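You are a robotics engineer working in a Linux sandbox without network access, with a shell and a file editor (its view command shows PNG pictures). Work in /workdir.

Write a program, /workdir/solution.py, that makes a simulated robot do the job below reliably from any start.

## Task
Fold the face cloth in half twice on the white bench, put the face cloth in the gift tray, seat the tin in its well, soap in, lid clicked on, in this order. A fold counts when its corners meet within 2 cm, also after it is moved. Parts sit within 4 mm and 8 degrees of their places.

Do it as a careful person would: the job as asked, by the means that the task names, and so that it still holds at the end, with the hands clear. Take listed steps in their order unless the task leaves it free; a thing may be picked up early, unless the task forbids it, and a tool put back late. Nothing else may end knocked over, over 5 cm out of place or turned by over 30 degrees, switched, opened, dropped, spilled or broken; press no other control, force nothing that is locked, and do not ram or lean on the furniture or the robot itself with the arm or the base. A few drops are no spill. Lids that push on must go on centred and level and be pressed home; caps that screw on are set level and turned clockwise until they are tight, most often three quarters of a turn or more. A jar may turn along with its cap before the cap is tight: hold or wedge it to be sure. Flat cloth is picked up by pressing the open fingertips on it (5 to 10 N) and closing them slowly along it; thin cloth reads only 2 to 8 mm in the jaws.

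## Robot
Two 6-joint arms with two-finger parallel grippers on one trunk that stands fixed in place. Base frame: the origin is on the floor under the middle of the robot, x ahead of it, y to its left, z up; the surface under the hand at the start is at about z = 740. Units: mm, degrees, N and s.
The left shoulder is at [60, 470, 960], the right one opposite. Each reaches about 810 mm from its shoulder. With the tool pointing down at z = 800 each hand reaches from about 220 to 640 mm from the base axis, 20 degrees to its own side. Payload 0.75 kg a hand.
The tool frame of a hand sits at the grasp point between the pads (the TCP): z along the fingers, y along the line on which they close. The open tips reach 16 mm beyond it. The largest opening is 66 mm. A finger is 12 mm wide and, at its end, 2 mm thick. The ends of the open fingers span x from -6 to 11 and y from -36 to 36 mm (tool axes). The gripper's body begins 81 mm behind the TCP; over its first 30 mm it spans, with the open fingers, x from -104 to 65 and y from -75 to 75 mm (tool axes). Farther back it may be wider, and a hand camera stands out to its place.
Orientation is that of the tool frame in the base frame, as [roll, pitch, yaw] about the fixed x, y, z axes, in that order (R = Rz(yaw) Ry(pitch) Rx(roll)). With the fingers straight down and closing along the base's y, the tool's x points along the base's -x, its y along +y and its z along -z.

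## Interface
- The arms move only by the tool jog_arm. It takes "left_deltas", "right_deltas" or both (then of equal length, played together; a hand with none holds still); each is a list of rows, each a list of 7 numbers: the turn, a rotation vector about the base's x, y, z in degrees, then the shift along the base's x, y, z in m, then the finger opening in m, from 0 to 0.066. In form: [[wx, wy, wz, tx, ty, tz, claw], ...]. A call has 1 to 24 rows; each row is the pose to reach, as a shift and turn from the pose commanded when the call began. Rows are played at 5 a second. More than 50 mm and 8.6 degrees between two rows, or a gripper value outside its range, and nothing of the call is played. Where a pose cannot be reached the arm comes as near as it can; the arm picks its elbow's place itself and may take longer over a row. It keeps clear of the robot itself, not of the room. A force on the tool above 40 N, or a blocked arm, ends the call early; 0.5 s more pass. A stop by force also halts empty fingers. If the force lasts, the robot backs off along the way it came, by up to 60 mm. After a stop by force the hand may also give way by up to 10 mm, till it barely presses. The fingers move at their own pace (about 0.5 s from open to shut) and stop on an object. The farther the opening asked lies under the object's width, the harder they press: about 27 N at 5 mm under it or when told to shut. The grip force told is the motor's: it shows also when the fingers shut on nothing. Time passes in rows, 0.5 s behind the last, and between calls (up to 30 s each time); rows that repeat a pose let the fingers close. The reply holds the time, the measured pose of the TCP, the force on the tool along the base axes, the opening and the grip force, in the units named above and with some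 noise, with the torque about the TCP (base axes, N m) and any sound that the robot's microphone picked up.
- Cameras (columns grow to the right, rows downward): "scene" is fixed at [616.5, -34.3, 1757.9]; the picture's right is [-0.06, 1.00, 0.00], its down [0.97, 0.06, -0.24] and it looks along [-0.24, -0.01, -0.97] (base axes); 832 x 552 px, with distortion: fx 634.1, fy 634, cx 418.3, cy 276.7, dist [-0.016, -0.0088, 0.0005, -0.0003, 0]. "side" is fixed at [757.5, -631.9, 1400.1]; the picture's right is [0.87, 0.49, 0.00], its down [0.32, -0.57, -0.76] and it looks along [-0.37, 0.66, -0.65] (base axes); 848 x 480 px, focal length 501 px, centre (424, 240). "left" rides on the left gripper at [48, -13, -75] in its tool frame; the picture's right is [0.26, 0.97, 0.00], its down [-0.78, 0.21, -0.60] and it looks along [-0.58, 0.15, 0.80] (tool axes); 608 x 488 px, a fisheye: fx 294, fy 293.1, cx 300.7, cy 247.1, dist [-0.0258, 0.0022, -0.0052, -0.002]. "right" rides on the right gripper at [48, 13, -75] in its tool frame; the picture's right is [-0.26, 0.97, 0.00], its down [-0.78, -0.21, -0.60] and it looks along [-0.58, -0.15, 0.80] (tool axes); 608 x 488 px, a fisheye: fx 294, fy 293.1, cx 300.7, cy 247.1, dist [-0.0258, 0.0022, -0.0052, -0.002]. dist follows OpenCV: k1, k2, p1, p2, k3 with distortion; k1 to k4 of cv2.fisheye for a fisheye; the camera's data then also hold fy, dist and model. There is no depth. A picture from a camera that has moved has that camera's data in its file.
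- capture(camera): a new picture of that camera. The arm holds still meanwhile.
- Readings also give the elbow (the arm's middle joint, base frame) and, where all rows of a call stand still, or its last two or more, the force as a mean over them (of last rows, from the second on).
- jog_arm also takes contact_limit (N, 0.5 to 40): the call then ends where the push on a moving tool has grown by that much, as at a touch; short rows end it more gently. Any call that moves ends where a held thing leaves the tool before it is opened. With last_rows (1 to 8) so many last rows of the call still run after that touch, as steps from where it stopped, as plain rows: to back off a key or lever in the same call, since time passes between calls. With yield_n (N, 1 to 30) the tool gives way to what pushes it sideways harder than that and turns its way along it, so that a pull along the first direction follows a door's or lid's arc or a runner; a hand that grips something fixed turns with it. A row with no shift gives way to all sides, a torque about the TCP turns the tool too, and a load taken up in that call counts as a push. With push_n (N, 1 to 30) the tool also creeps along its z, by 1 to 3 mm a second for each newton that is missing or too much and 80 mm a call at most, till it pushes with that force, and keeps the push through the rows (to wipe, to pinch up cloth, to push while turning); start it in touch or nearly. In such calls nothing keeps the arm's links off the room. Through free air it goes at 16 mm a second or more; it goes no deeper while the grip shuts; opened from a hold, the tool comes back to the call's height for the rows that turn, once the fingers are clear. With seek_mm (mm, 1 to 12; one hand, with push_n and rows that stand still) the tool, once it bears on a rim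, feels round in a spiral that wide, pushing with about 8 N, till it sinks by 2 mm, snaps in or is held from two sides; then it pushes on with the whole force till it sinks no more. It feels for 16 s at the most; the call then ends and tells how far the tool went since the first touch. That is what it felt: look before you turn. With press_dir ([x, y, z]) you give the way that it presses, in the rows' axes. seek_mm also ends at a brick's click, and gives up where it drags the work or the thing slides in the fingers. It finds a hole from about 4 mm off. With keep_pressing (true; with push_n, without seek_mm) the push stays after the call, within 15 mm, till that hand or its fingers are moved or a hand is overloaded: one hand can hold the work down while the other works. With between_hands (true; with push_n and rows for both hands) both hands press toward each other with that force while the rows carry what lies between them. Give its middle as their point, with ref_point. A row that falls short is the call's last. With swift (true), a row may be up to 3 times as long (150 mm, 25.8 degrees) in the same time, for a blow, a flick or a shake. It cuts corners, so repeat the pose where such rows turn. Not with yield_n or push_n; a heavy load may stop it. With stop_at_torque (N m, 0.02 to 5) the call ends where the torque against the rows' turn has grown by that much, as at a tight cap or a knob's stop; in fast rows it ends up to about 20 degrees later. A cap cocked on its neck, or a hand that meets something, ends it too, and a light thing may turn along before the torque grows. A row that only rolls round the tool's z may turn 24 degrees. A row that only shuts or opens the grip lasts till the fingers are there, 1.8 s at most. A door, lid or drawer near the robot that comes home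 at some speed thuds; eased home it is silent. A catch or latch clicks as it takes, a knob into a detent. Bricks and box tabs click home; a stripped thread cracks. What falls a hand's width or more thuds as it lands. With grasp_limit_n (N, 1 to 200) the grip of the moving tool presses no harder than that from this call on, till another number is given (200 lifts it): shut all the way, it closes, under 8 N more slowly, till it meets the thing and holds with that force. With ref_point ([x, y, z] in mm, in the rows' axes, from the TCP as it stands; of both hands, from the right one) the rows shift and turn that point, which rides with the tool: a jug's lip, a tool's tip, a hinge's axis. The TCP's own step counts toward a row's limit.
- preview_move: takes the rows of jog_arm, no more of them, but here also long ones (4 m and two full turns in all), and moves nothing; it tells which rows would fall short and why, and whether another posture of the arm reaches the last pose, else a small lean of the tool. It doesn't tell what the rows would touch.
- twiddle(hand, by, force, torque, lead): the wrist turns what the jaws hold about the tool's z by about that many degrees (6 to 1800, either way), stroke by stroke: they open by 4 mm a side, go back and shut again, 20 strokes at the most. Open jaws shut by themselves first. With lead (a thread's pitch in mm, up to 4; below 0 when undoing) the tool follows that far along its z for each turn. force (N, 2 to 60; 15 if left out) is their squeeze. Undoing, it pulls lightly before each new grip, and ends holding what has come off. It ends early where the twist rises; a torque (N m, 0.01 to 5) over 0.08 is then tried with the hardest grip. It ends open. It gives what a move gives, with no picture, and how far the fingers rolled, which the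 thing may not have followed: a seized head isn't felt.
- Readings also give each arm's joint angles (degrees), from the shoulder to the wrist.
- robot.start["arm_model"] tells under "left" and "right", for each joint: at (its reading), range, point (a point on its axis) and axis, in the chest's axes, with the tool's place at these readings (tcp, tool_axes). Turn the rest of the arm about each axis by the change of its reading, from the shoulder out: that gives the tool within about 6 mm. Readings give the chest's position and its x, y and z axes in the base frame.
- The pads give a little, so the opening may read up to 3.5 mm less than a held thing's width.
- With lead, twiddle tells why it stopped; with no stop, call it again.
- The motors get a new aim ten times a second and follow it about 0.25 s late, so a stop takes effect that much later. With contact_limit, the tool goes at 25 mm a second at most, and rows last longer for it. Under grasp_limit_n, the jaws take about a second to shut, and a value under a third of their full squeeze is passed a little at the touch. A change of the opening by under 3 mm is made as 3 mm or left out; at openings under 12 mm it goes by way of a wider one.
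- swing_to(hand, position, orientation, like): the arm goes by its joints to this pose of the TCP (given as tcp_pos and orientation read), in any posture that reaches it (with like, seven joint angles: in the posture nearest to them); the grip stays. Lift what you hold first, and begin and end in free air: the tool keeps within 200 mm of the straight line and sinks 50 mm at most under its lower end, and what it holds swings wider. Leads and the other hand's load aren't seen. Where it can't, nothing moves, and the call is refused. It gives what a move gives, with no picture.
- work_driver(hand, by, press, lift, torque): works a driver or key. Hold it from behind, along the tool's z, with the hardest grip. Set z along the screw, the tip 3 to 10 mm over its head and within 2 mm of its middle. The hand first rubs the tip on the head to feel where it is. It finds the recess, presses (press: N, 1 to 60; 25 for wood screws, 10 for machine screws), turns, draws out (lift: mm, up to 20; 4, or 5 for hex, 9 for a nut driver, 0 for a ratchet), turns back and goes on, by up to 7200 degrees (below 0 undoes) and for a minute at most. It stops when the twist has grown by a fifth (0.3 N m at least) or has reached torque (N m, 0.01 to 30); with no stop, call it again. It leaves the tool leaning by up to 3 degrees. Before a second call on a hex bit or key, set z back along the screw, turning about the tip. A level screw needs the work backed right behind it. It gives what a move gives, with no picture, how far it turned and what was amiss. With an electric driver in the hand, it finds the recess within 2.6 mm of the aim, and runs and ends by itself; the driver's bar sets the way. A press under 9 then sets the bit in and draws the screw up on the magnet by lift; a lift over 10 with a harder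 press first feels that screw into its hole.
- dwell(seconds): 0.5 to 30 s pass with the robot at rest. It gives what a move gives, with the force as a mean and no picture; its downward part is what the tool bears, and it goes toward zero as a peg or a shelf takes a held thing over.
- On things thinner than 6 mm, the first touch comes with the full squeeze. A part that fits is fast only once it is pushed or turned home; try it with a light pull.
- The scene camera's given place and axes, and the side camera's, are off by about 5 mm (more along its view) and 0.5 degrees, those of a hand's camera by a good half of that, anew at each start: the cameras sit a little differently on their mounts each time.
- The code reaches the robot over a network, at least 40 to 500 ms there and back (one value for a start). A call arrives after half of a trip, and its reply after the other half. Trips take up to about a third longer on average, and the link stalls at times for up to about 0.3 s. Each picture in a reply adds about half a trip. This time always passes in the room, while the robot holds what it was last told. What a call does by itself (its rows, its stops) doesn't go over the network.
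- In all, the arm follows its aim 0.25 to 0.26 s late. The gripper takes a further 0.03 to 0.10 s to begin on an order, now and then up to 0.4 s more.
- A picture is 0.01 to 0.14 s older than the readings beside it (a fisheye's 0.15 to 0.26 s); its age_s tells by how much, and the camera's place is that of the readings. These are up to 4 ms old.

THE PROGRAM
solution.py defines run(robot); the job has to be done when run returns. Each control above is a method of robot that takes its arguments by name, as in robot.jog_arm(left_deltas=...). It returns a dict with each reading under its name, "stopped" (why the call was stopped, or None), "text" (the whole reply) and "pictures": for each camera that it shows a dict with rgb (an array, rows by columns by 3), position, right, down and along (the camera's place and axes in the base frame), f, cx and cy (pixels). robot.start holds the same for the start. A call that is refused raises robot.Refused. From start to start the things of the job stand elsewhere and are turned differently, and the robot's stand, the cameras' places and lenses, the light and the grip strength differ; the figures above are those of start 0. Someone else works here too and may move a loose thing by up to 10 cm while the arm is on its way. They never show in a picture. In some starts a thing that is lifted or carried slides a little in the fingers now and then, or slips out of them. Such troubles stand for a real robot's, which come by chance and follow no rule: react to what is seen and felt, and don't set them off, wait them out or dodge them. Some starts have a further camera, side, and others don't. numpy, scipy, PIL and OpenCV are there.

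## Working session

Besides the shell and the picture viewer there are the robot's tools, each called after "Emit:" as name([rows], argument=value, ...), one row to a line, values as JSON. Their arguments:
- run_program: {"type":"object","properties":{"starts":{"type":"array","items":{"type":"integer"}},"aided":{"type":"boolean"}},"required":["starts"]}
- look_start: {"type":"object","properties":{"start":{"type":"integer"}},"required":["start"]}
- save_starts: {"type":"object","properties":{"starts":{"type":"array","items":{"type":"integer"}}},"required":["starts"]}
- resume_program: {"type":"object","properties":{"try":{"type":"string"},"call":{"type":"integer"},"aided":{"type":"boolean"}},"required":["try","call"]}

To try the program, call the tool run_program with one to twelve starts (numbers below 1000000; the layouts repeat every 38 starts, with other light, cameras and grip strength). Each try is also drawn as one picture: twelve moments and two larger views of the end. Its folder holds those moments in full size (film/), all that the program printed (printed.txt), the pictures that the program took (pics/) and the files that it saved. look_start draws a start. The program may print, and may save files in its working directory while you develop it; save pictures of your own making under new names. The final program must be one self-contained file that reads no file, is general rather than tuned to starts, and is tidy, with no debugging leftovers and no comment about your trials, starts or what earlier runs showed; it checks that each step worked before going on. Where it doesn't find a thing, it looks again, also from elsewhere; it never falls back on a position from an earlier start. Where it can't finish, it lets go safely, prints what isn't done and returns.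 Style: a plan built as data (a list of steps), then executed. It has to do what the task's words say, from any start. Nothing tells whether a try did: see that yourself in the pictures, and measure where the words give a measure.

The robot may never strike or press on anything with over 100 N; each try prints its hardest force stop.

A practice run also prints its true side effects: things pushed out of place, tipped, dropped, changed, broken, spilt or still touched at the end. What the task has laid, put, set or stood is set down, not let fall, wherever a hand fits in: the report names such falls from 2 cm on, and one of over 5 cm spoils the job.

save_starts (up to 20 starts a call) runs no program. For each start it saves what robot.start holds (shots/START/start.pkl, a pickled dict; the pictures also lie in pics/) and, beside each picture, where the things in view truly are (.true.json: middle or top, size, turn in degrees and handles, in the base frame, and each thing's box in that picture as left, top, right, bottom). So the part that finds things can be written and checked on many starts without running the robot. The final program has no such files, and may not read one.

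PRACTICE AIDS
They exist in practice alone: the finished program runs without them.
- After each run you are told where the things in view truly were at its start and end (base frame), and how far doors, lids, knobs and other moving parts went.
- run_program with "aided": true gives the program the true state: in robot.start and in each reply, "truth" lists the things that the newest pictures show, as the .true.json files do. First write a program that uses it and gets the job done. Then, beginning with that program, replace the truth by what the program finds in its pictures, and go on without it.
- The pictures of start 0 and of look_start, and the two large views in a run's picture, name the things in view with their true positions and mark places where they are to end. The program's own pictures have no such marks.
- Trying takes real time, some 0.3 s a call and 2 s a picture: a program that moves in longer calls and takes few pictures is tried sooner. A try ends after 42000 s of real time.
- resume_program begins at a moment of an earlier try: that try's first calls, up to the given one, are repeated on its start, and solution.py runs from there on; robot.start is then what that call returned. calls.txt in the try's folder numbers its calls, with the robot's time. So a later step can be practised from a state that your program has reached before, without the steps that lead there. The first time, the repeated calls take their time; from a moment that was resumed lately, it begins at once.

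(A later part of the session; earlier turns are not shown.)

```bash
cd /workdir; cat src/a_base.py src/e_arm.py src/y_plan.py
```

```text
"""Folds a face cloth twice, lays it in a gift tray and packs a soap tin beside it.

Lengths are in mm, angles in degrees and forces in N. A pose is a 4 x 4 matrix.
The world frame is the base frame, with its height tied to the bench top.
"""
import copy
from collections import namedtuple
from contextlib import suppress

import cv2
import numpy as np

BENCH = 740.0
WORK_AREA = (170.0, 930.0, -620.0, 640.0)   # x from, x to, y from, y to
UP = np.array([0.0, 0.0, 1.0])
HANDS = ("left", "right")
SIDE = {"left": 1, "right": -1}
EDGE_SLOPE = 0.008                          # least change per pixel that counts as an edge

OPEN = 66.0
FINGERTIPS = (5.5, 0.0, 16.0)               # in the tool frame
WRIST = (0.0, 0.0, -200.0)
REACH = 584.0                               # from shoulder to wrist
PLAY = np.array([0.2, 0.58, 0.44, 0.07, 0.09, 0.12])   # by how much each joint trails its command

# The tray in its own frame: x runs toward the end with the well.
TRAY_HALF = (151.0, 111.0)
TRAY_WALL, TRAY_HEIGHT, TRAY_FLOOR = 6.0, 28.0, 5.0
DIVIDER_X, BLOCK_HEIGHT = 70.0, 15.0
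WELL_X, WELL_RADIUS = 112.0, 26.6
COMPARTMENT_X = -37.5
TIN_TOP = 33.0                              # above the bench, when seated
TIN_BORE = 24.7                             # radius
LID_RISE = 3.2                              # of the lid's top above the tin's, when clicked on
LID_RING = (18.0, 22.0)                     # radii of the gold ring on the lid


class Trouble(Exception):
    """A step did not go as meant and has to be begun anew."""


class Undone(Trouble):
    """The step before this one has to be done again."""


# ---------------------------------------------------------------- geometry

def unit(vector):
    vector = np.asarray(vector, float)
    return vector / np.linalg.norm(vector, axis=-1, keepdims=True)


def heading(azimuth):
    return np.array([np.cos(np.radians(azimuth)), np.sin(np.radians(azimuth)), 0.0])


def azimuth_of(vector):
    return float(np.degrees(np.arctan2(vector[1], vector[0])))


def wrapped(angle):
    return (angle + 180.0) % 360.0 - 180.0


def level(point, height):
    return np.array([point[0], point[1], height], float)


def turn(vector):
    return cv2.Rodrigues(np.radians(np.asarray(vector, float)))[0]


def turn_vector(rotation):
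    skew = (rotation - rotation.T)[[2, 0, 1], [1, 2, 0]] / 2
    sine = np.linalg.norm(skew)
    return skew * np.degrees(np.arctan2(sine, (np.trace(rotation) - 1) / 2)) / max(sine, 1e-12)


def frame(position=(0, 0, 0), rotation=np.eye(3)):
    pose = np.eye(4)
    pose[:3, :3], pose[:3, 3] = rotation, position
    return pose


def inverse(pose):
    return frame(-pose[:3, 3] @ pose[:3, :3], pose[:3, :3].T)


def place(pose, points):
    return np.asarray(points, float) @ pose[:3, :3].T + pose[:3, 3]


def nudged(pose, step, pivot=None):
    """The pose shifted by step[:3] and turned by step[3:] about the pivot or its own origin."""
    pivot, rotation = pose[:3, 3] if pivot is None else pivot, turn(step[3:])
    return frame(pivot + rotation @ (pose[:3, 3] - pivot) + step[:3], rotation @ pose[:3, :3])


def moved(pose, shift):
    return frame(pose[:3, 3] + shift, pose[:3, :3])


def step_between(start, end):
    return np.r_[end[:3, 3] - start[:3, 3], turn_vector(end[:3, :3] @ start[:3, :3].T)]


def solve(misfit, guess, spread, scale, rounds=4):
    """Robust least squares for unknowns that are expected within spread of zero."""
    x, spread = np.array(guess, float), np.asarray(spread, float)
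    for _ in range(rounds):
        error = misfit(x)
        slopes = np.array([(misfit(x + dx) - error) / 1e-3 for dx in np.eye(len(x)) * 1e-3])
        weighted = slopes / (1 + (error / scale) ** 2)
        x -= np.linalg.solve(weighted @ slopes.T + np.diag(spread ** -2.0), weighted @ error + x / spread ** 2)
    return x


# ---------------------------------------------------------------- the arms

def tool_pose(target, azimuth, lean=0.0, roll=0.0, point=(0, 0, 0)):
    """Puts a point of the tool frame on the target, with the hand facing the azimuth.

    lean swings the fingertips forward about the line on which they close, roll swings them to the left.
    """
    rotation = turn(UP * azimuth) @ turn([roll, 0, 0]) @ turn([0, -lean, 0]) @ np.diag([-1.0, 1.0, -1.0])
    return frame(target - rotation @ np.asarray(point, float), rotation)


def waypoints(start, goals, step, swing):
    """Poses of each hand in equally many even steps from start through the goals."""
    poses = {hand: [] for hand in goals}
    for ends in zip(*goals.values()):
        ends = dict(zip(goals, ends))
        gaps = {hand: step_between(start[hand], ends[hand]) for hand in goals}
        count = int(max(max(np.linalg.norm(gap[:3]) / step, np.linalg.norm(gap[3:]) / swing) for gap in gaps.values())) + 1
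        for hand in goals:
            poses[hand] += [nudged(start[hand], gaps[hand] * (k + 1) / count) for k in range(count)]
        start = ends
    return poses


class Arm:
    """An arm's joints, with what is learnt about where its tool and camera truly are."""

    def __init__(self, hand, start):
        model = start["arm_model"][hand]
        chest = frame(start["chest position"], np.array(start["chest axes"], float).T)
        self.hand = hand
        self.moving = [i for i, axis in enumerate(model["axis"]) if np.any(axis)]
        self.rest = np.array(model["at"], float)[self.moving]
        self.limits = np.array(model["range"], float)[self.moving]
        self.points = place(chest, model["point"])[self.moving]
        self.axes = unit(np.array(model["axis"], float)[self.moving]) @ chest[:3, :3].T
        u, _, v = np.linalg.svd(np.array(model["tool_axes"], float).T)
        self.rest_pose = chest @ frame(model["tcp"], u @ v)
        self.shoulder = self.points[1]
        self.offsets, self.shift, self.lead = np.zeros(6), np.zeros(3), np.zeros(6)
        self.read(start)
        self.opening = float(np.clip(self.width, 0, OPEN))
        self.stated_mount = self.mount = inverse(self.forward(self.joints)[0]) @ stated_pose(start["pictures"][hand])

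    def read(self, reply):
        self.joints = np.array(reply[self.hand + "_joint angles"], float)[self.moving]
        self.width = float(reply[self.hand + "_grip_width"])
        self.force = np.array(reply[self.hand + "_force"], float)
        roll, pitch, yaw = reply[self.hand + "_orientation"]
        stated = frame(reply[self.hand + "_tcp_pos"], turn([0, 0, yaw]) @ turn([0, pitch, 0]) @ turn([roll, 0, 0]))
        self.joints = self.backward(stated, self.joints)

    def forward(self, joints):
        """The tool pose by the arm's model, and its change per degree of each joint."""
        chain, axes, points = np.eye(4), [], []
        for axis, point, angle in zip(self.axes, self.points, joints - self.rest):
            axes.append(chain[:3, :3] @ axis)
            points.append(place(chain, point))
            rotation = turn(axis * angle)
            chain = chain @ frame(point - rotation @ point, rotation)
        pose = chain @ self.rest_pose
        return pose, np.hstack([np.radians(np.cross(axes, pose[:3, 3] - points)), axes]).T

    def backward(self, pose, joints):
        for _ in range(25):
            reached, slopes = self.forward(joints)
            gap = step_between(reached, pose)
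            if np.abs(gap).max() < 0.005:
                break
            joints = joints + np.clip(np.linalg.solve(slopes.T @ slopes + 1e-3 * np.eye(6), slopes.T @ gap), -15, 15)
        return joints

    def true_pose(self, joints):
        return moved(self.forward(joints + self.offsets)[0], self.shift)

    @property
    def pose(self):
        return self.true_pose(self.joints)

    @property
    def tips(self):
        return place(self.pose, FINGERTIPS)

    def reaches(self, pose, spare=0.0):
        return np.linalg.norm(place(pose, WRIST) - self.shoulder) <= REACH - spare

    def toward(self, point):
        return azimuth_of(point - self.shoulder)

    def raised_to(self, height):
        """The present pose lifted to at least this height, and drawn in where the arm's length demands it."""
        pose = moved(self.pose, UP * max(0, height - self.pose[2, 3]))
        while not self.reaches(pose, -8):
            pose = moved(pose, -5 * heading(self.toward(pose[:3, 3])))
        return pose

    def least_lean(self, poses_at, least=0, most=45):
        """The smallest lean at which all the poses that poses_at(lean) lists are within reach."""
        for lean in range(least, most + 1):
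            if all(self.reaches(pose) for pose in poses_at(lean)):
                return lean
        raise Trouble("out of the %s hand's reach" % self.hand)

    def margin(self, goals):
        """By how many degrees the joints stay clear of their stops, and the wrist of being straight, on the way."""
        if not all(self.reaches(pose) for pose in goals):
            return -90.0
        joints = np.array([entry[1] for entry in self.commands(waypoints({0: self.pose}, {0: goals}, 60, 12)[0])])
        stops = np.minimum(joints - self.limits[:, 0], self.limits[:, 1] - joints).min()
        return min(2 * stops - 16, np.abs(joints[:, 4]).min() - 12)

    def commands(self, poses):
        """For each true pose: the command that leads every joint by its play, the joints and that lead."""
        joints, lead, plan = self.joints, self.lead, []
        for pose in poses:
            goal = self.backward(moved(pose, -self.shift), joints + self.offsets) - self.offsets
            joints, lead = goal, np.clip(lead + 12 * (goal - joints), -PLAY, PLAY)
            plan.append((self.forward(joints + lead)[0], joints, lead))
        return plan


def reaching(arm, point, azimuth, least=0, roll=0.0):
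    """The most upright pose within reach that has the fingertips on the point."""
    def pose(lean):
        return tool_pose(point, azimuth, lean, roll, FINGERTIPS)
    return pose(arm.least_lean(lambda lean: [pose(lean)], least))


def tilted_into_reach(arm, pose):
    """The pose tilted about its fingertips toward the shoulder, as far as the arm's length demands."""
    tips = place(pose, FINGERTIPS)
    axis = heading(arm.toward(tips) - 90)

    def tilted(angle):
        return nudged(pose, np.r_[0, 0, 0, axis * angle], tips)
    return tilted(arm.least_lean(lambda angle: [tilted(angle)]))


class Rig:
    """The robot, moved and seen through in the true world frame."""

    def __init__(self, robot):
        self.robot = robot
        self.arms = {hand: Arm(hand, robot.start) for hand in HANDS}
        self.left, self.right = self.arms["left"], self.arms["right"]
        self.sounds = ""
        self.fixed = {name: stated_pose(picture) for name, picture in robot.start["pictures"].items() if name not in HANDS}
        self.whites = {name: View(picture, stated_pose(picture)).white for name, picture in robot.start["pictures"].items()}

    def jog(self, rows, **options):
        try:
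            reply = self.robot.jog_arm(**{hand + "_deltas": rows[hand] for hand in rows}, **options)
        except self.robot.Refused as refusal:
            raise Trouble("move refused: %s" % refusal)
        for arm in self.arms.values():
            arm.read(reply)
        for hand in rows:
            self.arms[hand].opening = rows[hand][-1][6] * 1000
        self.sounds += str(reply.get("heard") or "")
        return reply

    def follow(self, goals, step=34.0, opening=None, hold=0, **options):
        """Takes the hands through their lists of poses. Only a move with a contact limit may end early."""
        poses = waypoints({hand: self.arms[hand].pose for hand in goals}, goals, step, 6.5)
        count = len(next(iter(poses.values())))
        plans = {hand: self.arms[hand].commands(poses[hand]) for hand in goals}
        before = {hand: self.arms[hand].forward(self.arms[hand].joints + self.arms[hand].lead)[0] for hand in goals}
        commands = waypoints(before, {hand: [entry[0] for entry in plans[hand]] for hand in goals}, 49.0, 8.4)
        for hand in goals:
            commands[hand] += commands[hand][-1:] * hold
        total = len(next(iter(commands.values())))
        for first in range(0, total, 24):
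            rows = {}
            for hand in goals:
                claw = (self.arms[hand].opening if opening is None else opening) / 1000
                steps = [step_between(before[hand], pose) for pose in commands[hand][first:first + 24]]
                rows[hand] = [[*map(float, gap[3:]), *map(float, gap[:3] / 1000), float(claw)] for gap in steps]
                before[hand] = commands[hand][first:first + 24][-1]
            reply = self.jog(rows, **options)
            if reply["stopped"]:
                break
        for hand in goals:
            _, joints, lead = plans[hand][count - 1]
            arm = self.arms[hand]
            arm.lead = np.clip(lead + (0 if reply["stopped"] else joints - arm.joints), -PLAY, PLAY)
        if reply["stopped"] and "contact_limit" not in options:
            raise Trouble("move stopped: %s" % reply["stopped"])
        return reply

    def trace(self, hand, poses, openings):
        """Plays one pose and one opening in each row."""
        arm = self.arms[hand]
        plan, before = arm.commands(poses), arm.forward(arm.joints + arm.lead)[0]
        for first in range(0, len(plan), 24):
            commands = [entry[0] for entry in plan[first:first + 24]]
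            steps = [step_between(before, command) for command in commands]
            self.jog({hand: [[*map(float, gap[3:]), *map(float, gap[:3] / 1000), float(opening / 1000)]
                             for gap, opening in zip(steps, openings[first:])]})
            before = commands[-1]
        arm.lead = plan[-1][2]

    def go(self, goals, within=3.0, tries=5, **options):
        """Follows the poses, then corrects until the hands are that close to the last ones."""
        self.follow(goals, **options)
        for _ in range(tries):
            off = {hand: poses[-1:] for hand, poses in goals.items() if self.distance(hand, poses[-1]) > within}
            if not off:
                return
            self.follow(off, hold=1)

    def settle(self, hand, pose, within=1.0, tries=4):
        """Comes down onto the pose with every joint running the same way each time, so that its play does not matter."""
        arm = self.arms[hand]
        above, goal = (entry[1] for entry in arm.commands([moved(pose, UP * 12), pose]))
        way = np.where(goal > above - 0.05, 1, -1)
        run_up = way * np.maximum(np.abs(goal - above), 2.8 * PLAY + 0.5)
        for _ in range(tries):
            self.follow({hand: [arm.true_pose(goal - run_up * share) for share in (1, 1, 0.7, 0.45, 0.25, 0.1, 0)]}, hold=2)
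            arm.lead = way * PLAY
            miss = arm.tips - place(pose, FINGERTIPS)
            if np.linalg.norm(miss * [1, 1, 0.4]) < within:
                break

    def sink(self, hand, depth):
        """Goes straight down from where the hand has settled, which keeps each joint on its side of its play."""
        claw = self.arms[hand].opening / 1000
        self.jog({hand: [[0.0] * 5 + [float(-depth * share / 1000), claw] for share in (0.25, 0.5, 0.75, 1, 1, 1)]})

    def distance(self, hand, pose):
        gap = step_between(self.arms[hand].pose, pose)
        return max(np.linalg.norm(gap[:3]), np.linalg.norm(gap[3:]))

    def grip(self, hands, opening, rows=2, **options):
        return self.jog({hand: [[0.0] * 6 + [opening / 1000]] * rows for hand in hands}, **options)

    def press(self, hand, force, openings):
        """Pushes down while the fingers go through the openings. The wrist gives outward under load, so the push is aimed inward."""
        arm = self.arms[hand]
        slant = np.radians(np.clip(75 - np.linalg.norm((arm.tips - arm.shoulder)[:2]) / 15, 0, 50))
        direction = -UP * np.cos(slant) - heading(arm.toward(arm.tips)) * np.sin(slant)
        for _ in range(4):
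            reply = self.jog({hand: [[0.0] * 6 + [opening / 1000] for opening in openings]}, grasp_limit_n=200,
                             push_n=float(max(force * np.cos(slant), 1)), press_dir=direction.tolist())
            if "left the tool" not in str(reply["stopped"]):
                break
            openings = openings[int(np.argmin(np.abs(np.subtract(openings, arm.width)))):]

    def look(self, camera, mask=True):
        picture = self.robot.capture(camera=camera)["pictures"][camera]
        if camera not in HANDS:
            return View(picture, self.fixed[camera], self.whites[camera])
        arm = self.arms[camera]
        arm.joints = arm.backward(stated_pose(picture) @ inverse(arm.stated_mount), arm.joints)
        view = View(picture, arm.pose @ arm.mount, self.whites[camera])
        for body in finger_bodies(arm.width) if mask else ():
            view.hide(place(arm.pose, body))
        return view


# ---------------------------------------------------------------- the plan

Step = namedtuple("Step", "name action check tries")

PLAN = [
    Step("get to know the left arm", calibrate_left, None, 4),
    Step("get to know the right arm", calibrate_right, None, 4),
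    Step("fold the cloth once", fold_away, cloth_is_halved, 4),
    Step("fold the cloth a second time", fold_across, cloth_is_quartered, 4),
    Step("lay the cloth in the tray", carry_cloth, cloth_is_in_tray, 4),
    Step("seat the tin in its well", seat_tin, tin_is_seated, 6),
    Step("put the soap in the tin", add_soap, soap_is_in, 6),
    Step("set the lid on the tin", set_lid, lid_is_set, 6),
    Step("click the lid on", click_lid, lid_has_clicked, 4),
]


def attempt(job, step):
    """Does a step once. Returns by how many steps that has brought the job on."""
    done = True
    for function in filter(None, (step.action, step.check)):
        try:
            done = function(job) or function is step.action
        except Trouble as trouble:
            print("%s: %s" % (step.name, trouble))
            job.let_go_safely()
            if isinstance(trouble, Undone):
                return -1
            done = False
    if not done:
        print("%s: not achieved in this attempt" % step.name)
    return int(done)


def carry_out(job, plan):
    """Works through the plan for as long as each step has tries left. Returns the steps that are not done."""
    tries, index = [step.tries for step in plan], 0
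    while index < len(plan) and tries[index]:
        tries[index] -= 1
        index += attempt(job, plan[index])
    return plan[index:]


def run(robot):
    job = Job(robot)
    not_done = carry_out(job, PLAN)
    job.let_go_safely()
    print("Not done: %s." % "; ".join(step.name for step in not_done) if not_done else "All done.")
```

```bash
cd /workdir; cat src/h_pack.py src/d_cloth.py
```

```text
# ---------------------------------------------------------------- packing the tin

CARRY_HEIGHT = 46.0   # of a part's foot above the bench


def righting(pose):
    """The least turn that stands the pose's z axis upright."""
    return turn(unit(np.cross(pose[:3, 2], UP) + 1e-12) * tilt_of(pose))


def lean_of(pose):
    return 180 - tilt_of(pose)


def facing(pose):
    return azimuth_of(pose[:3, 1]) - 90


def hull_of(part, pose):
    ring = circle(part.radius + 1.5, 1.0, count=12).points
    return place(pose, np.vstack([ring, ring - UP * (part.height + 2)]))


def well_point(job, height):
    return level(place(job.tray, (WELL_X, 0, 0)), BENCH + height)


def well_azimuth(job):
    """The way the left hand faces at the well."""
    square = azimuth_of(job.tray[:3, 0]) + 90
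    return square + np.clip(wrapped(job.rig.left.toward(well_point(job, 0)) - square), -45, 45)


def grasp_pose(arm, part, pose, azimuth, lean):
    """The hand tilts with the part. Where it cannot, it only rolls with it."""
    tilt, ahead = -turn_vector(righting(pose)), heading(azimuth)
    tilted, rolled = (frame(pose[:3, 3], turn(each)) @ tool_pose(-UP * part.depth, azimuth, lean, point=FINGERTIPS)
                      for each in (tilt, ahead * (tilt @ ahead)))
    return tilted if arm.reaches(tilted) and lean_of(tilted) < max(lean + 5, 42) else rolled


def holding(held, top, azimuth):
    """The tool pose that has the held part upright with its top at this point."""
    rotation = righting(held)
    rotation = turn(UP * (azimuth - facing(rotation))) @ rotation
    return frame(top - rotation @ held[:3, 3], rotation)


def best_azimuth(job, part, pose, lean, obstacles):
    """The way to face a part that suits the arm's joints and leaves the fingers room."""
    arm = job.rig.left

    def merit(swing):
        grasp = grasp_pose(arm, part, pose, arm.toward(pose[:3, 3]) + swing, lean)
        fingers = place(grasp, [(5, side * 37, z) for side in (-1, 1) for z in (16, 0)])
        room = np.linalg.norm(obstacles[:, None, :2] - fingers[:, :2], axis=2).min()
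        return min(arm.margin([moved(grasp, UP * 90), grasp]), 18) + 2 * min(room, 14) - abs(swing) / 15

    return arm.toward(pose[:3, 3]) + max(range(-100, 101, 20), key=merit)


def likely_spots(job, part, scene):
    """Where the part may be: where it was let go, where the scene camera sees its like, and what a look along the bench shows."""
    if part.name in job.let_go_at:
        yield level(job.let_go_at.pop(part.name), BENCH + part.height + 3)
    for spot in spots(scene, part, Chart(BENCH + part.height + 3, 2.0), 5, 40):
        yield spot
    for y in np.arange(-140, 281, 140) + job.tray[1, 3]:
        target = np.array([job.near_edge + 90, y, BENCH + part.height + 3])
        job.rig.follow({"left": [job.aim("left", target, 190)]}, step=44, opening=OPEN, hold=2)
        yield from spots(job.rig.look("left"), part, Chart.around(target, 170, 1.5), 2, 40)


def spot_part(job, part):
    """Finds a part from afar and makes sure of it from above. Returns its pose and the hand's azimuth and lean for it."""
    rig, arm = job.rig, job.rig.left
    job.park()
    scene = rig.look("scene")
    update_tray(job, scene)
    lean = 3 + arm.least_lean(lambda lean: [tool_pose(well_point(job, height), well_azimuth(job), lean, point=FINGERTIPS)
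                                            for height in (15, 90)], 15)
    others = [spot for each in (SOAP, LID) if each is not part
              for spot in spots(scene, each, Chart(BENCH + each.height + 3, 2.0), 1)]
    walls = place(job.tray, np.vstack([edge.points for edge in tray_edges(UP)[5:]]))
    obstacles = np.vstack([walls] + [circle(LID.radius, 0).points + spot for spot in others])
    for spot in likely_spots(job, part, scene):
        note("spot", spot)
        if spot[0] < job.near_edge or part is TIN and any(np.linalg.norm((spot - other)[:2]) < 25 for other in others):
            continue
        above = moved(grasp_pose(arm, part, frame(spot), best_azimuth(job, part, frame(spot), lean, obstacles), lean), UP * 85)
        if arm.margin([above]) < -20:
            continue
        rig.follow({"left": [above]}, step=44, opening=OPEN, hold=2)
        fit = find_part(rig.look("left"), part, spot, 60, (0, 10, 20, 30) if over_tray(job, spot, 30) else (0,))
        probe(job, "spot", (part.name, fit))
        if fit:
            return fit.pose, best_azimuth(job, part, fit.pose, lean, obstacles), lean
    raise Trouble("the %s was not found" % part.name)


def fetch(job, part):
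    """Picks a part up with the lean that the hand needs at the well. Returns its pose in the tool frame."""
    rig, arm = job.rig, job.rig.left
    pose, azimuth, lean = spot_part(job, part)
    grasp = grasp_pose(arm, part, pose, azimuth, lean)
    if arm.margin([moved(grasp, UP * 65), grasp]) < -20:
        raise Trouble("the %s is out of reach" % part.name)
    rig.follow({"left": [moved(grasp, UP * 65)]})
    for _ in range(3):
        rig.settle("left", moved(grasp, pose[:3, 2] * (part.depth + 9)), within=1.5, tries=3)
        fit = fit_part(rig.look("left"), part, pose, 0.7)
        probe(job, "hover", (part.name, fit))
        if fit.support < 0.5:
            raise Trouble("the %s has moved" % part.name)
        pose, before = fit.pose, pose
        grasp = grasp_pose(arm, part, pose, azimuth, lean)
        if np.linalg.norm(pose[:3, 3] - before[:3, 3]) < 2.5:
            break
    rig.follow({"left": [grasp]}, step=6, hold=1)
    rig.grip(["left"], 0, grasp_limit_n=part.squeeze)
    probe(job, "gripped", (part.name, Fit(pose, 1, 1)))
    if not holds(arm, part):
        raise Trouble("the %s was missed" % part.name)
    held = inverse(arm.pose) @ pose
    job.way_down = {"left": [moved(grasp, UP * CARRY_HEIGHT), grasp]}
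    if abs(lean_of(inverse(pose) @ grasp) - lean) > 4:
        lay_aside(job, part, held)
        raise Trouble("the %s lay askew and has been set down" % part.name)
    return held


def lay_aside(job, part, held):
    """Sets a part down just as it is held, on the free bench, where it comes to stand upright."""
    rig, arm = job.rig, job.rig.left
    spot, top = job.free_spot, place(arm.pose, held[:3, 3])
    above_bench = hull_of(part, arm.pose @ held)[:, 2].min() - BENCH
    down = nudged(arm.pose, np.r_[level(spot - top, -above_bench), UP * (arm.toward(spot) - facing(arm.pose))], top)
    lifted = moved(arm.pose, UP * max(22, CARRY_HEIGHT - above_bench))
    rig.follow({"left": [lifted, moved(down, UP * CARRY_HEIGHT), down]}, step=14, hold=2)
    job.way_down, job.let_go_at[part.name] = {}, spot


def holds(arm, part):
    return abs(arm.width + 1 - 2 * part.radius) < 5


def in_hand(job, view, part, held):
    """Where the part now sits in the fingers. The view is masked where the part covers it."""
    arm = job.rig.left
    for doubt in (0.6, 1.8):
        fit = fit_part(view, part, arm.pose @ held, doubt)
        probe(job, "held", (part.name, fit))
        if fit.support > 0.6 and holds(arm, part):
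            view.hide(hull_of(part, fit.pose))
            return inverse(arm.pose) @ fit.pose
    raise Trouble("the %s has slipped" % part.name)


def sight_mouth(job, view, part):
    """The middle of the mouth that the part goes to, from a close view, or None if the tray is not where it was."""
    tray = fit_tray([view], job.tray, [4, 4, 1.5, 0.5, 0.5, 1.5], well_point(job, BLOCK_HEIGHT))
    mouth = fit_shape([view], part.mouth_edges, tray.pose @ frame((WELL_X, 0, part.mouth)), [0.7, 0.7, 0.3, 0.01, 0.01, 0.01], (5, 3, 2))
    probe(job, "well", (tray, mouth))
    if tray.support < 0.6 or mouth.support < 0.5:
        return None
    job.tray = upright(tray.pose)
    return mouth.pose[:3, 3]


def above_well(job, part, held):
    pose = holding(held, well_point(job, max(part.mouth + 24, CARRY_HEIGHT) + part.height), well_azimuth(job))
    if not job.rig.left.reaches(pose, -6):
        raise Trouble("the well is out of reach with this hold")
    return pose


def beside_well(job, part, held):
    point = place(job.tray, (WELL_X - 20, -TRAY_HALF[1] - 40, 0))
    return holding(held, level(point, BENCH + CARRY_HEIGHT + part.height), well_azimuth(job))


def foot_of(job, part, held):
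    return job.rig.left.pose @ held @ frame(-UP * part.height)


def bring_to_well(job, part, held):
    """Lifts the part and carries it round the cloth."""
    rig, arm = job.rig, job.rig.left
    top = place(arm.pose, held[:3, 3])
    lifted = holding(held, level(top, max(BENCH + CARRY_HEIGHT + part.height, top[2] + 22)), facing(arm.pose))
    rig.follow({"left": [lifted]}, step=14, hold=1)
    detour = [] if over_tray(job, top) else [beside_well(job, part, held)]
    rig.follow({"left": detour + [above_well(job, part, held)]}, step=26, hold=2)


def centre(job, part, held):
    """Centres the part just above the mouth. Returns the hold and the mouth's middle, or None for it if the tray has moved."""
    rig = job.rig
    view = rig.look("left")
    held = in_hand(job, view, part, held)
    mouth = sight_mouth(job, view, part)
    for tolerance in () if mouth is None else (0.75, 0.9, 1.3, 2.2):
        rig.settle("left", holding(held, mouth + UP * (part.height + 5), well_azimuth(job)), within=tolerance)
        view = rig.look("left")
        held = in_hand(job, view, part, held)
        tray = fit_shape([view], tray_edges, job.tray, [2, 2, 1.5, 0.5, 0.5, 0.5], (8, 5, 3, 2), mouth)
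        foot = foot_of(job, part, held)
        note("miss", foot[:3, 3] - mouth, tilt_of(foot), "tray", tray.support, place(tray.pose, (WELL_X, 0, part.mouth)) - mouth)
        if tray.support < 0.55 or np.linalg.norm(place(tray.pose, (WELL_X, 0, part.mouth)) - mouth) > 3.5:
            break
        if np.hypot(*(foot[:2, 3] - mouth[:2])) < tolerance and tilt_of(foot) < 2.5:
            return held, mouth
    return held, None


def lower(job, part, held, mouth, depth):
    """Takes the part's foot this deep past the mouth, and returns how deep it got."""
    job.rig.sink("left", foot_of(job, part, held)[2, 3] - mouth[2] + depth)
    note("short", foot_of(job, part, held)[2, 3] - mouth[2] + depth)
    return mouth[2] - foot_of(job, part, held)[2, 3]


def feel_in(job, part, held, mouth):
    """Feels for the way in where the part has landed on the rim, and returns how deep it got."""
    arm = job.rig.left
    direction = unit(-UP - 0.13 * heading(arm.toward(mouth)))
    job.rig.grip(["left"], 0, 6, push_n=5, press_dir=direction.tolist(), seek_mm=3.5)
    note("sought", mouth[2] - foot_of(job, part, held)[2, 3])
    return mouth[2] - foot_of(job, part, held)[2, 3]


def put_in(job, part, enter):
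    """Fetches a part and lets it go once enter(held, mouth) has got it in."""
    rig, arm, held = job.rig, job.rig.left, fetch(job, part)
    try:
        bring_to_well(job, part, held)
        for _ in range(6):
            held, mouth = centre(job, part, held)
            if mouth is not None and enter(held, mouth):
                break
            rig.follow({"left": [moved(arm.pose, UP * 22)]}, step=5, hold=1)
            if mouth is None:
                rig.follow({"left": [beside_well(job, part, held)]}, step=26, hold=1)
                update_tray(job, rig.look("scene"))
            rig.follow({"left": [above_well(job, part, held)]}, step=26, hold=2)
        else:
            raise Trouble("the %s does not go in" % part.name)
    finally:
        job.let_go_at[part.name] = place(arm.pose, held[:3, 3])
    job.way_down = {}
    rig.grip(["left"], min(2 * part.radius + 7, OPEN), 3)
    probe(job, "opened", (part.name, None))
    rig.follow({"left": [moved(arm.pose, UP * 22)]}, step=7)


def view_well(job):
    """A close view of the well, and the pose that the top of the seated tin has in it."""
    rig = job.rig
    for _ in range(3):
        rig.follow({"left": [reaching(rig.left, well_point(job, 80), well_azimuth(job), 20)]}, opening=OPEN, hold=2)
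        view = rig.look("left")
        tray = fit_tray([view], job.tray, [4, 4, 1.5, 0.5, 0.5, 1.5], well_point(job, BLOCK_HEIGHT))
        if tray.support > 0.55:
            return view, tray.pose @ frame((WELL_X, 0, TIN_TOP))
        job.park()
        update_tray(job, rig.look("scene"))
    raise Trouble("the well was not found")


def rim_in_place(view, seat):
    rim = fit_shape([view], rim_edges, seat, [1, 1, 2, 2, 2, 0.01], (6, 4, 3, 2))
    note("rim", rim.support, rim.pose[:3, 3] - seat[:3, 3], tilt_of(rim.pose))
    return rim.support > 0.6 and np.linalg.norm(rim.pose[:3, 3] - seat[:3, 3]) < 3.5 and tilt_of(rim.pose) < 5


def lid_on_tin(job):
    """The lid's pose, and how much higher it is than when clicked on. None where it has not gone over the tin's rim."""
    view, seat = view_well(job)
    home = place(seat, UP * LID_RISE)
    fit = find_part(view, LID, home, 20, (0, 7))
    probe(job, "seated", ("lid", fit))
    if fit is None:
        return None
    job.let_go_at[LID.name] = fit.pose[:3, 3]
    off = place(fit.pose, -UP * LID.height) - (home - UP * LID.height)
    note("lid", off, tilt_of(fit.pose))
    return (fit.pose, off[2]) if np.hypot(*off[:2]) < 4.2 and off[2] < 6 else None


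def seat_tin(job):
    def enter(held, mouth):
        return lower(job, TIN, held, mouth, BLOCK_HEIGHT - TRAY_FLOOR + 1) > 6.5 or feel_in(job, TIN, held, mouth) > 6.5
    put_in(job, TIN, enter)


def tin_is_seated(job):
    return rim_in_place(*view_well(job))


def add_soap(job):
    """Sinks the soap into the tin until the fingertips are just above the rim."""
    def enter(held, mouth):
        return lower(job, SOAP, held, mouth, job.rig.left.tips[2] - foot_of(job, SOAP, held)[2, 3] - 3) > 4
    put_in(job, SOAP, enter)


def soap_is_in(job):
    view, seat = view_well(job)
    found = spots(view, SOAP, Chart.around(seat[:3, 3], 60, 1.0), 1)
    return rim_in_place(view, seat) and any(np.linalg.norm(spot - seat[:3, 3]) < 8 for spot in found)


def set_lid(job):
    def enter(held, mouth):
        return lower(job, LID, held, mouth, 5.5) > 2.8 or feel_in(job, LID, held, mouth) > 4.5
    job.rig.sounds = ""
    put_in(job, LID, enter)


def lid_is_set(job):
    return lid_on_tin(job) is not None


def click_lid(job):
    """Presses on the middle of the lid, harder and harder until it snaps. A lid that lies askew is only nudged level."""
    rig, arm = job.rig, job.rig.left
    found = lid_on_tin(job)
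    if found is None:
        raise Undone("the lid is not on the tin")
    lid = found[0]
    uphill = level(lid[2, :3], 0)
    touch = reaching(arm, place(lid, 45 * uphill) + UP * 5, well_azimuth(job), 12)
    rig.grip(["left"], 0, grasp_limit_n=200)
    rig.settle("left", touch, within=1.5)
    rig.follow({"left": [moved(touch, -UP * 6)]}, step=2)
    for force in (19, 26, 32) if tilt_of(lid) < 5 else (8,):
        rig.press("left", force, [0] * 12)
        note("press", force, rig.sounds)
        if "snap" in rig.sounds:
            break
    rig.press("left", 1, [0] * 8)
    rig.follow({"left": [moved(arm.pose, UP * 25)]}, step=7)


def lid_has_clicked(job):
    found = lid_on_tin(job)
    return found is not None and "snap" in job.rig.sounds and tilt_of(found[0]) < 5 and found[1] < 2.5


# ---------------------------------------------------------------- the cloth and the bench

def cloth_mask(view, points):
    """Which of the points the cloth covers in the view."""
    teal, green = (view.at(image, points) for image in (view.teal, view.green))
    sure = (teal > 0.12) & view.sees(points)
    if sure.sum() < 50:
        return np.zeros_like(sure)
    share = 0.5 if view.fisheye else 0.8
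    return ((teal > share * np.median(teal[sure])) | (green > 0.5 * np.median(green[sure]))) & view.sees(points)


def cloth_outline(view, height=3.0):
    """Points round the largest teal patch, anticlockwise and about 1 mm apart, or None."""
    chart = Chart(BENCH + height, 1.0)
    patch = cv2.morphologyEx(cloth_mask(view, chart.points).astype(np.uint8), cv2.MORPH_OPEN, np.ones((3, 3)))
    contour = max(cv2.findContours(patch, cv2.RETR_EXTERNAL, cv2.CHAIN_APPROX_NONE)[0], key=cv2.contourArea, default=None)
    return chart.world(contour[::-1, 0]) if contour is not None and cv2.contourArea(contour) > 3000 else None


def cloth_end(view, point, outward, lanes):
    """How far beyond the point the cloth ends, on lines that lie these distances to its left. None where that is hidden."""
    along = np.arange(-50.0, 60.0, 0.5)
    points = point + np.cross(UP, outward) * np.asarray(lanes, float)[:, None, None] + outward * along[:, None]
    cloth, bare = cloth_mask(view, points), view.sees(points) & (view.at(view.light, points) > 0.45)
    last = len(along) - 1 - np.argmax(cloth[:, ::-1], 1)
    ends = [along[k] for lane, k in enumerate(last) if k > 4 and cloth[lane, k - 4] and bare[lane, k + 8:k + 32].any()]
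    return float(np.median(ends)) if len(ends) >= 3 else None


def outline_edge(outline):
    tangents = unit(np.roll(outline, -4, 0) - np.roll(outline, 4, 0) + 1e-9)
    return Edge(outline[::8], tangents[::8], "green", -1)


def area_of(outline):
    return cv2.contourArea(outline[:, :2].astype(np.float32))


def corners_of(outline, azimuth=None):
    """The near left, near right, far right and far left corner of an outline that is about square to the azimuth."""
    if azimuth is None:
        azimuth = (cv2.minAreaRect(outline[:, :2].astype(np.float32))[2] + 45) % 90 - 45
    corners = []
    for diagonal in (135, -135, -45, 45):
        index = np.argmax(outline @ heading(azimuth + diagonal))
        sides = [cv2.fitLine(outline[(index + way * np.arange(8, 40)) % len(outline), :2].astype(np.float32),
                             cv2.DIST_HUBER, 0, 0.01, 0.01).ravel() for way in (-1, 1)]
        normals = np.array([[-side[1], side[0]] for side in sides], float)
        crossing = np.linalg.lstsq(normals, [normal @ side[2:] for normal, side in zip(normals, sides)], rcond=None)[0]
        sharp = np.linalg.norm(crossing - outline[index, :2]) < 10
        corners.append(level(crossing, outline[index, 2]) if sharp else outline[index])
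    return np.array(corners)


def outer_corner(outline, outward):
    """The right-angled corner that just encloses all layers where the outline points that way."""
    axes = turn(UP * (outward - 45))
    tip = outline[np.argmax(outline @ heading(outward))]
    return axes @ (outline[np.linalg.norm(outline - tip, axis=1) < 30] @ axes).max(0)


def bench_edges(view, inside):
    """The x of the bench's near edge and the y of its right edge, given points that lie on the bench."""
    chart = Chart(BENCH, 2.0)
    light, seen = view.at(view.light, chart.points), view.sees(chart.points)
    found = []
    for axis in (0, 1):
        places = chart.points[0, :, 0] if axis == 0 else chart.points[:, 0, 1]
        before, after = (np.roll(light, shift, 1 - axis) for shift in (1, -1))
        rise = np.clip(after - before - 0.02, 0, 0.15) * np.roll(seen, 5, 1 - axis) * (np.roll(light, -4, 1 - axis) > 0.6)
        length = rise.sum(axis) / 0.15 * chart.cell * (places < inside[:, axis].min() - 3) * (places > places[5])
        found.append(places[np.argmax(length)] if length.max() > 100 else inside[:, axis].min())
    return found


def clutter(view):
    """Points of the bench plane that are covered by something other than the cloth."""
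    chart = Chart(BENCH, 3.0)
    light, yellow, teal = (view.at(image, chart.points) for image in (view.light, view.yellow, view.teal))
    near_cloth = cv2.dilate((teal > 0.1).astype(np.uint8), np.ones((7, 7))) > 0
    covered = ((light < 0.58) | (yellow > 0.08)) & ~near_cloth & view.sees(chart.points)
    return chart.points[cv2.morphologyEx(covered.astype(np.uint8), cv2.MORPH_OPEN, np.ones((2, 2))) > 0]
```

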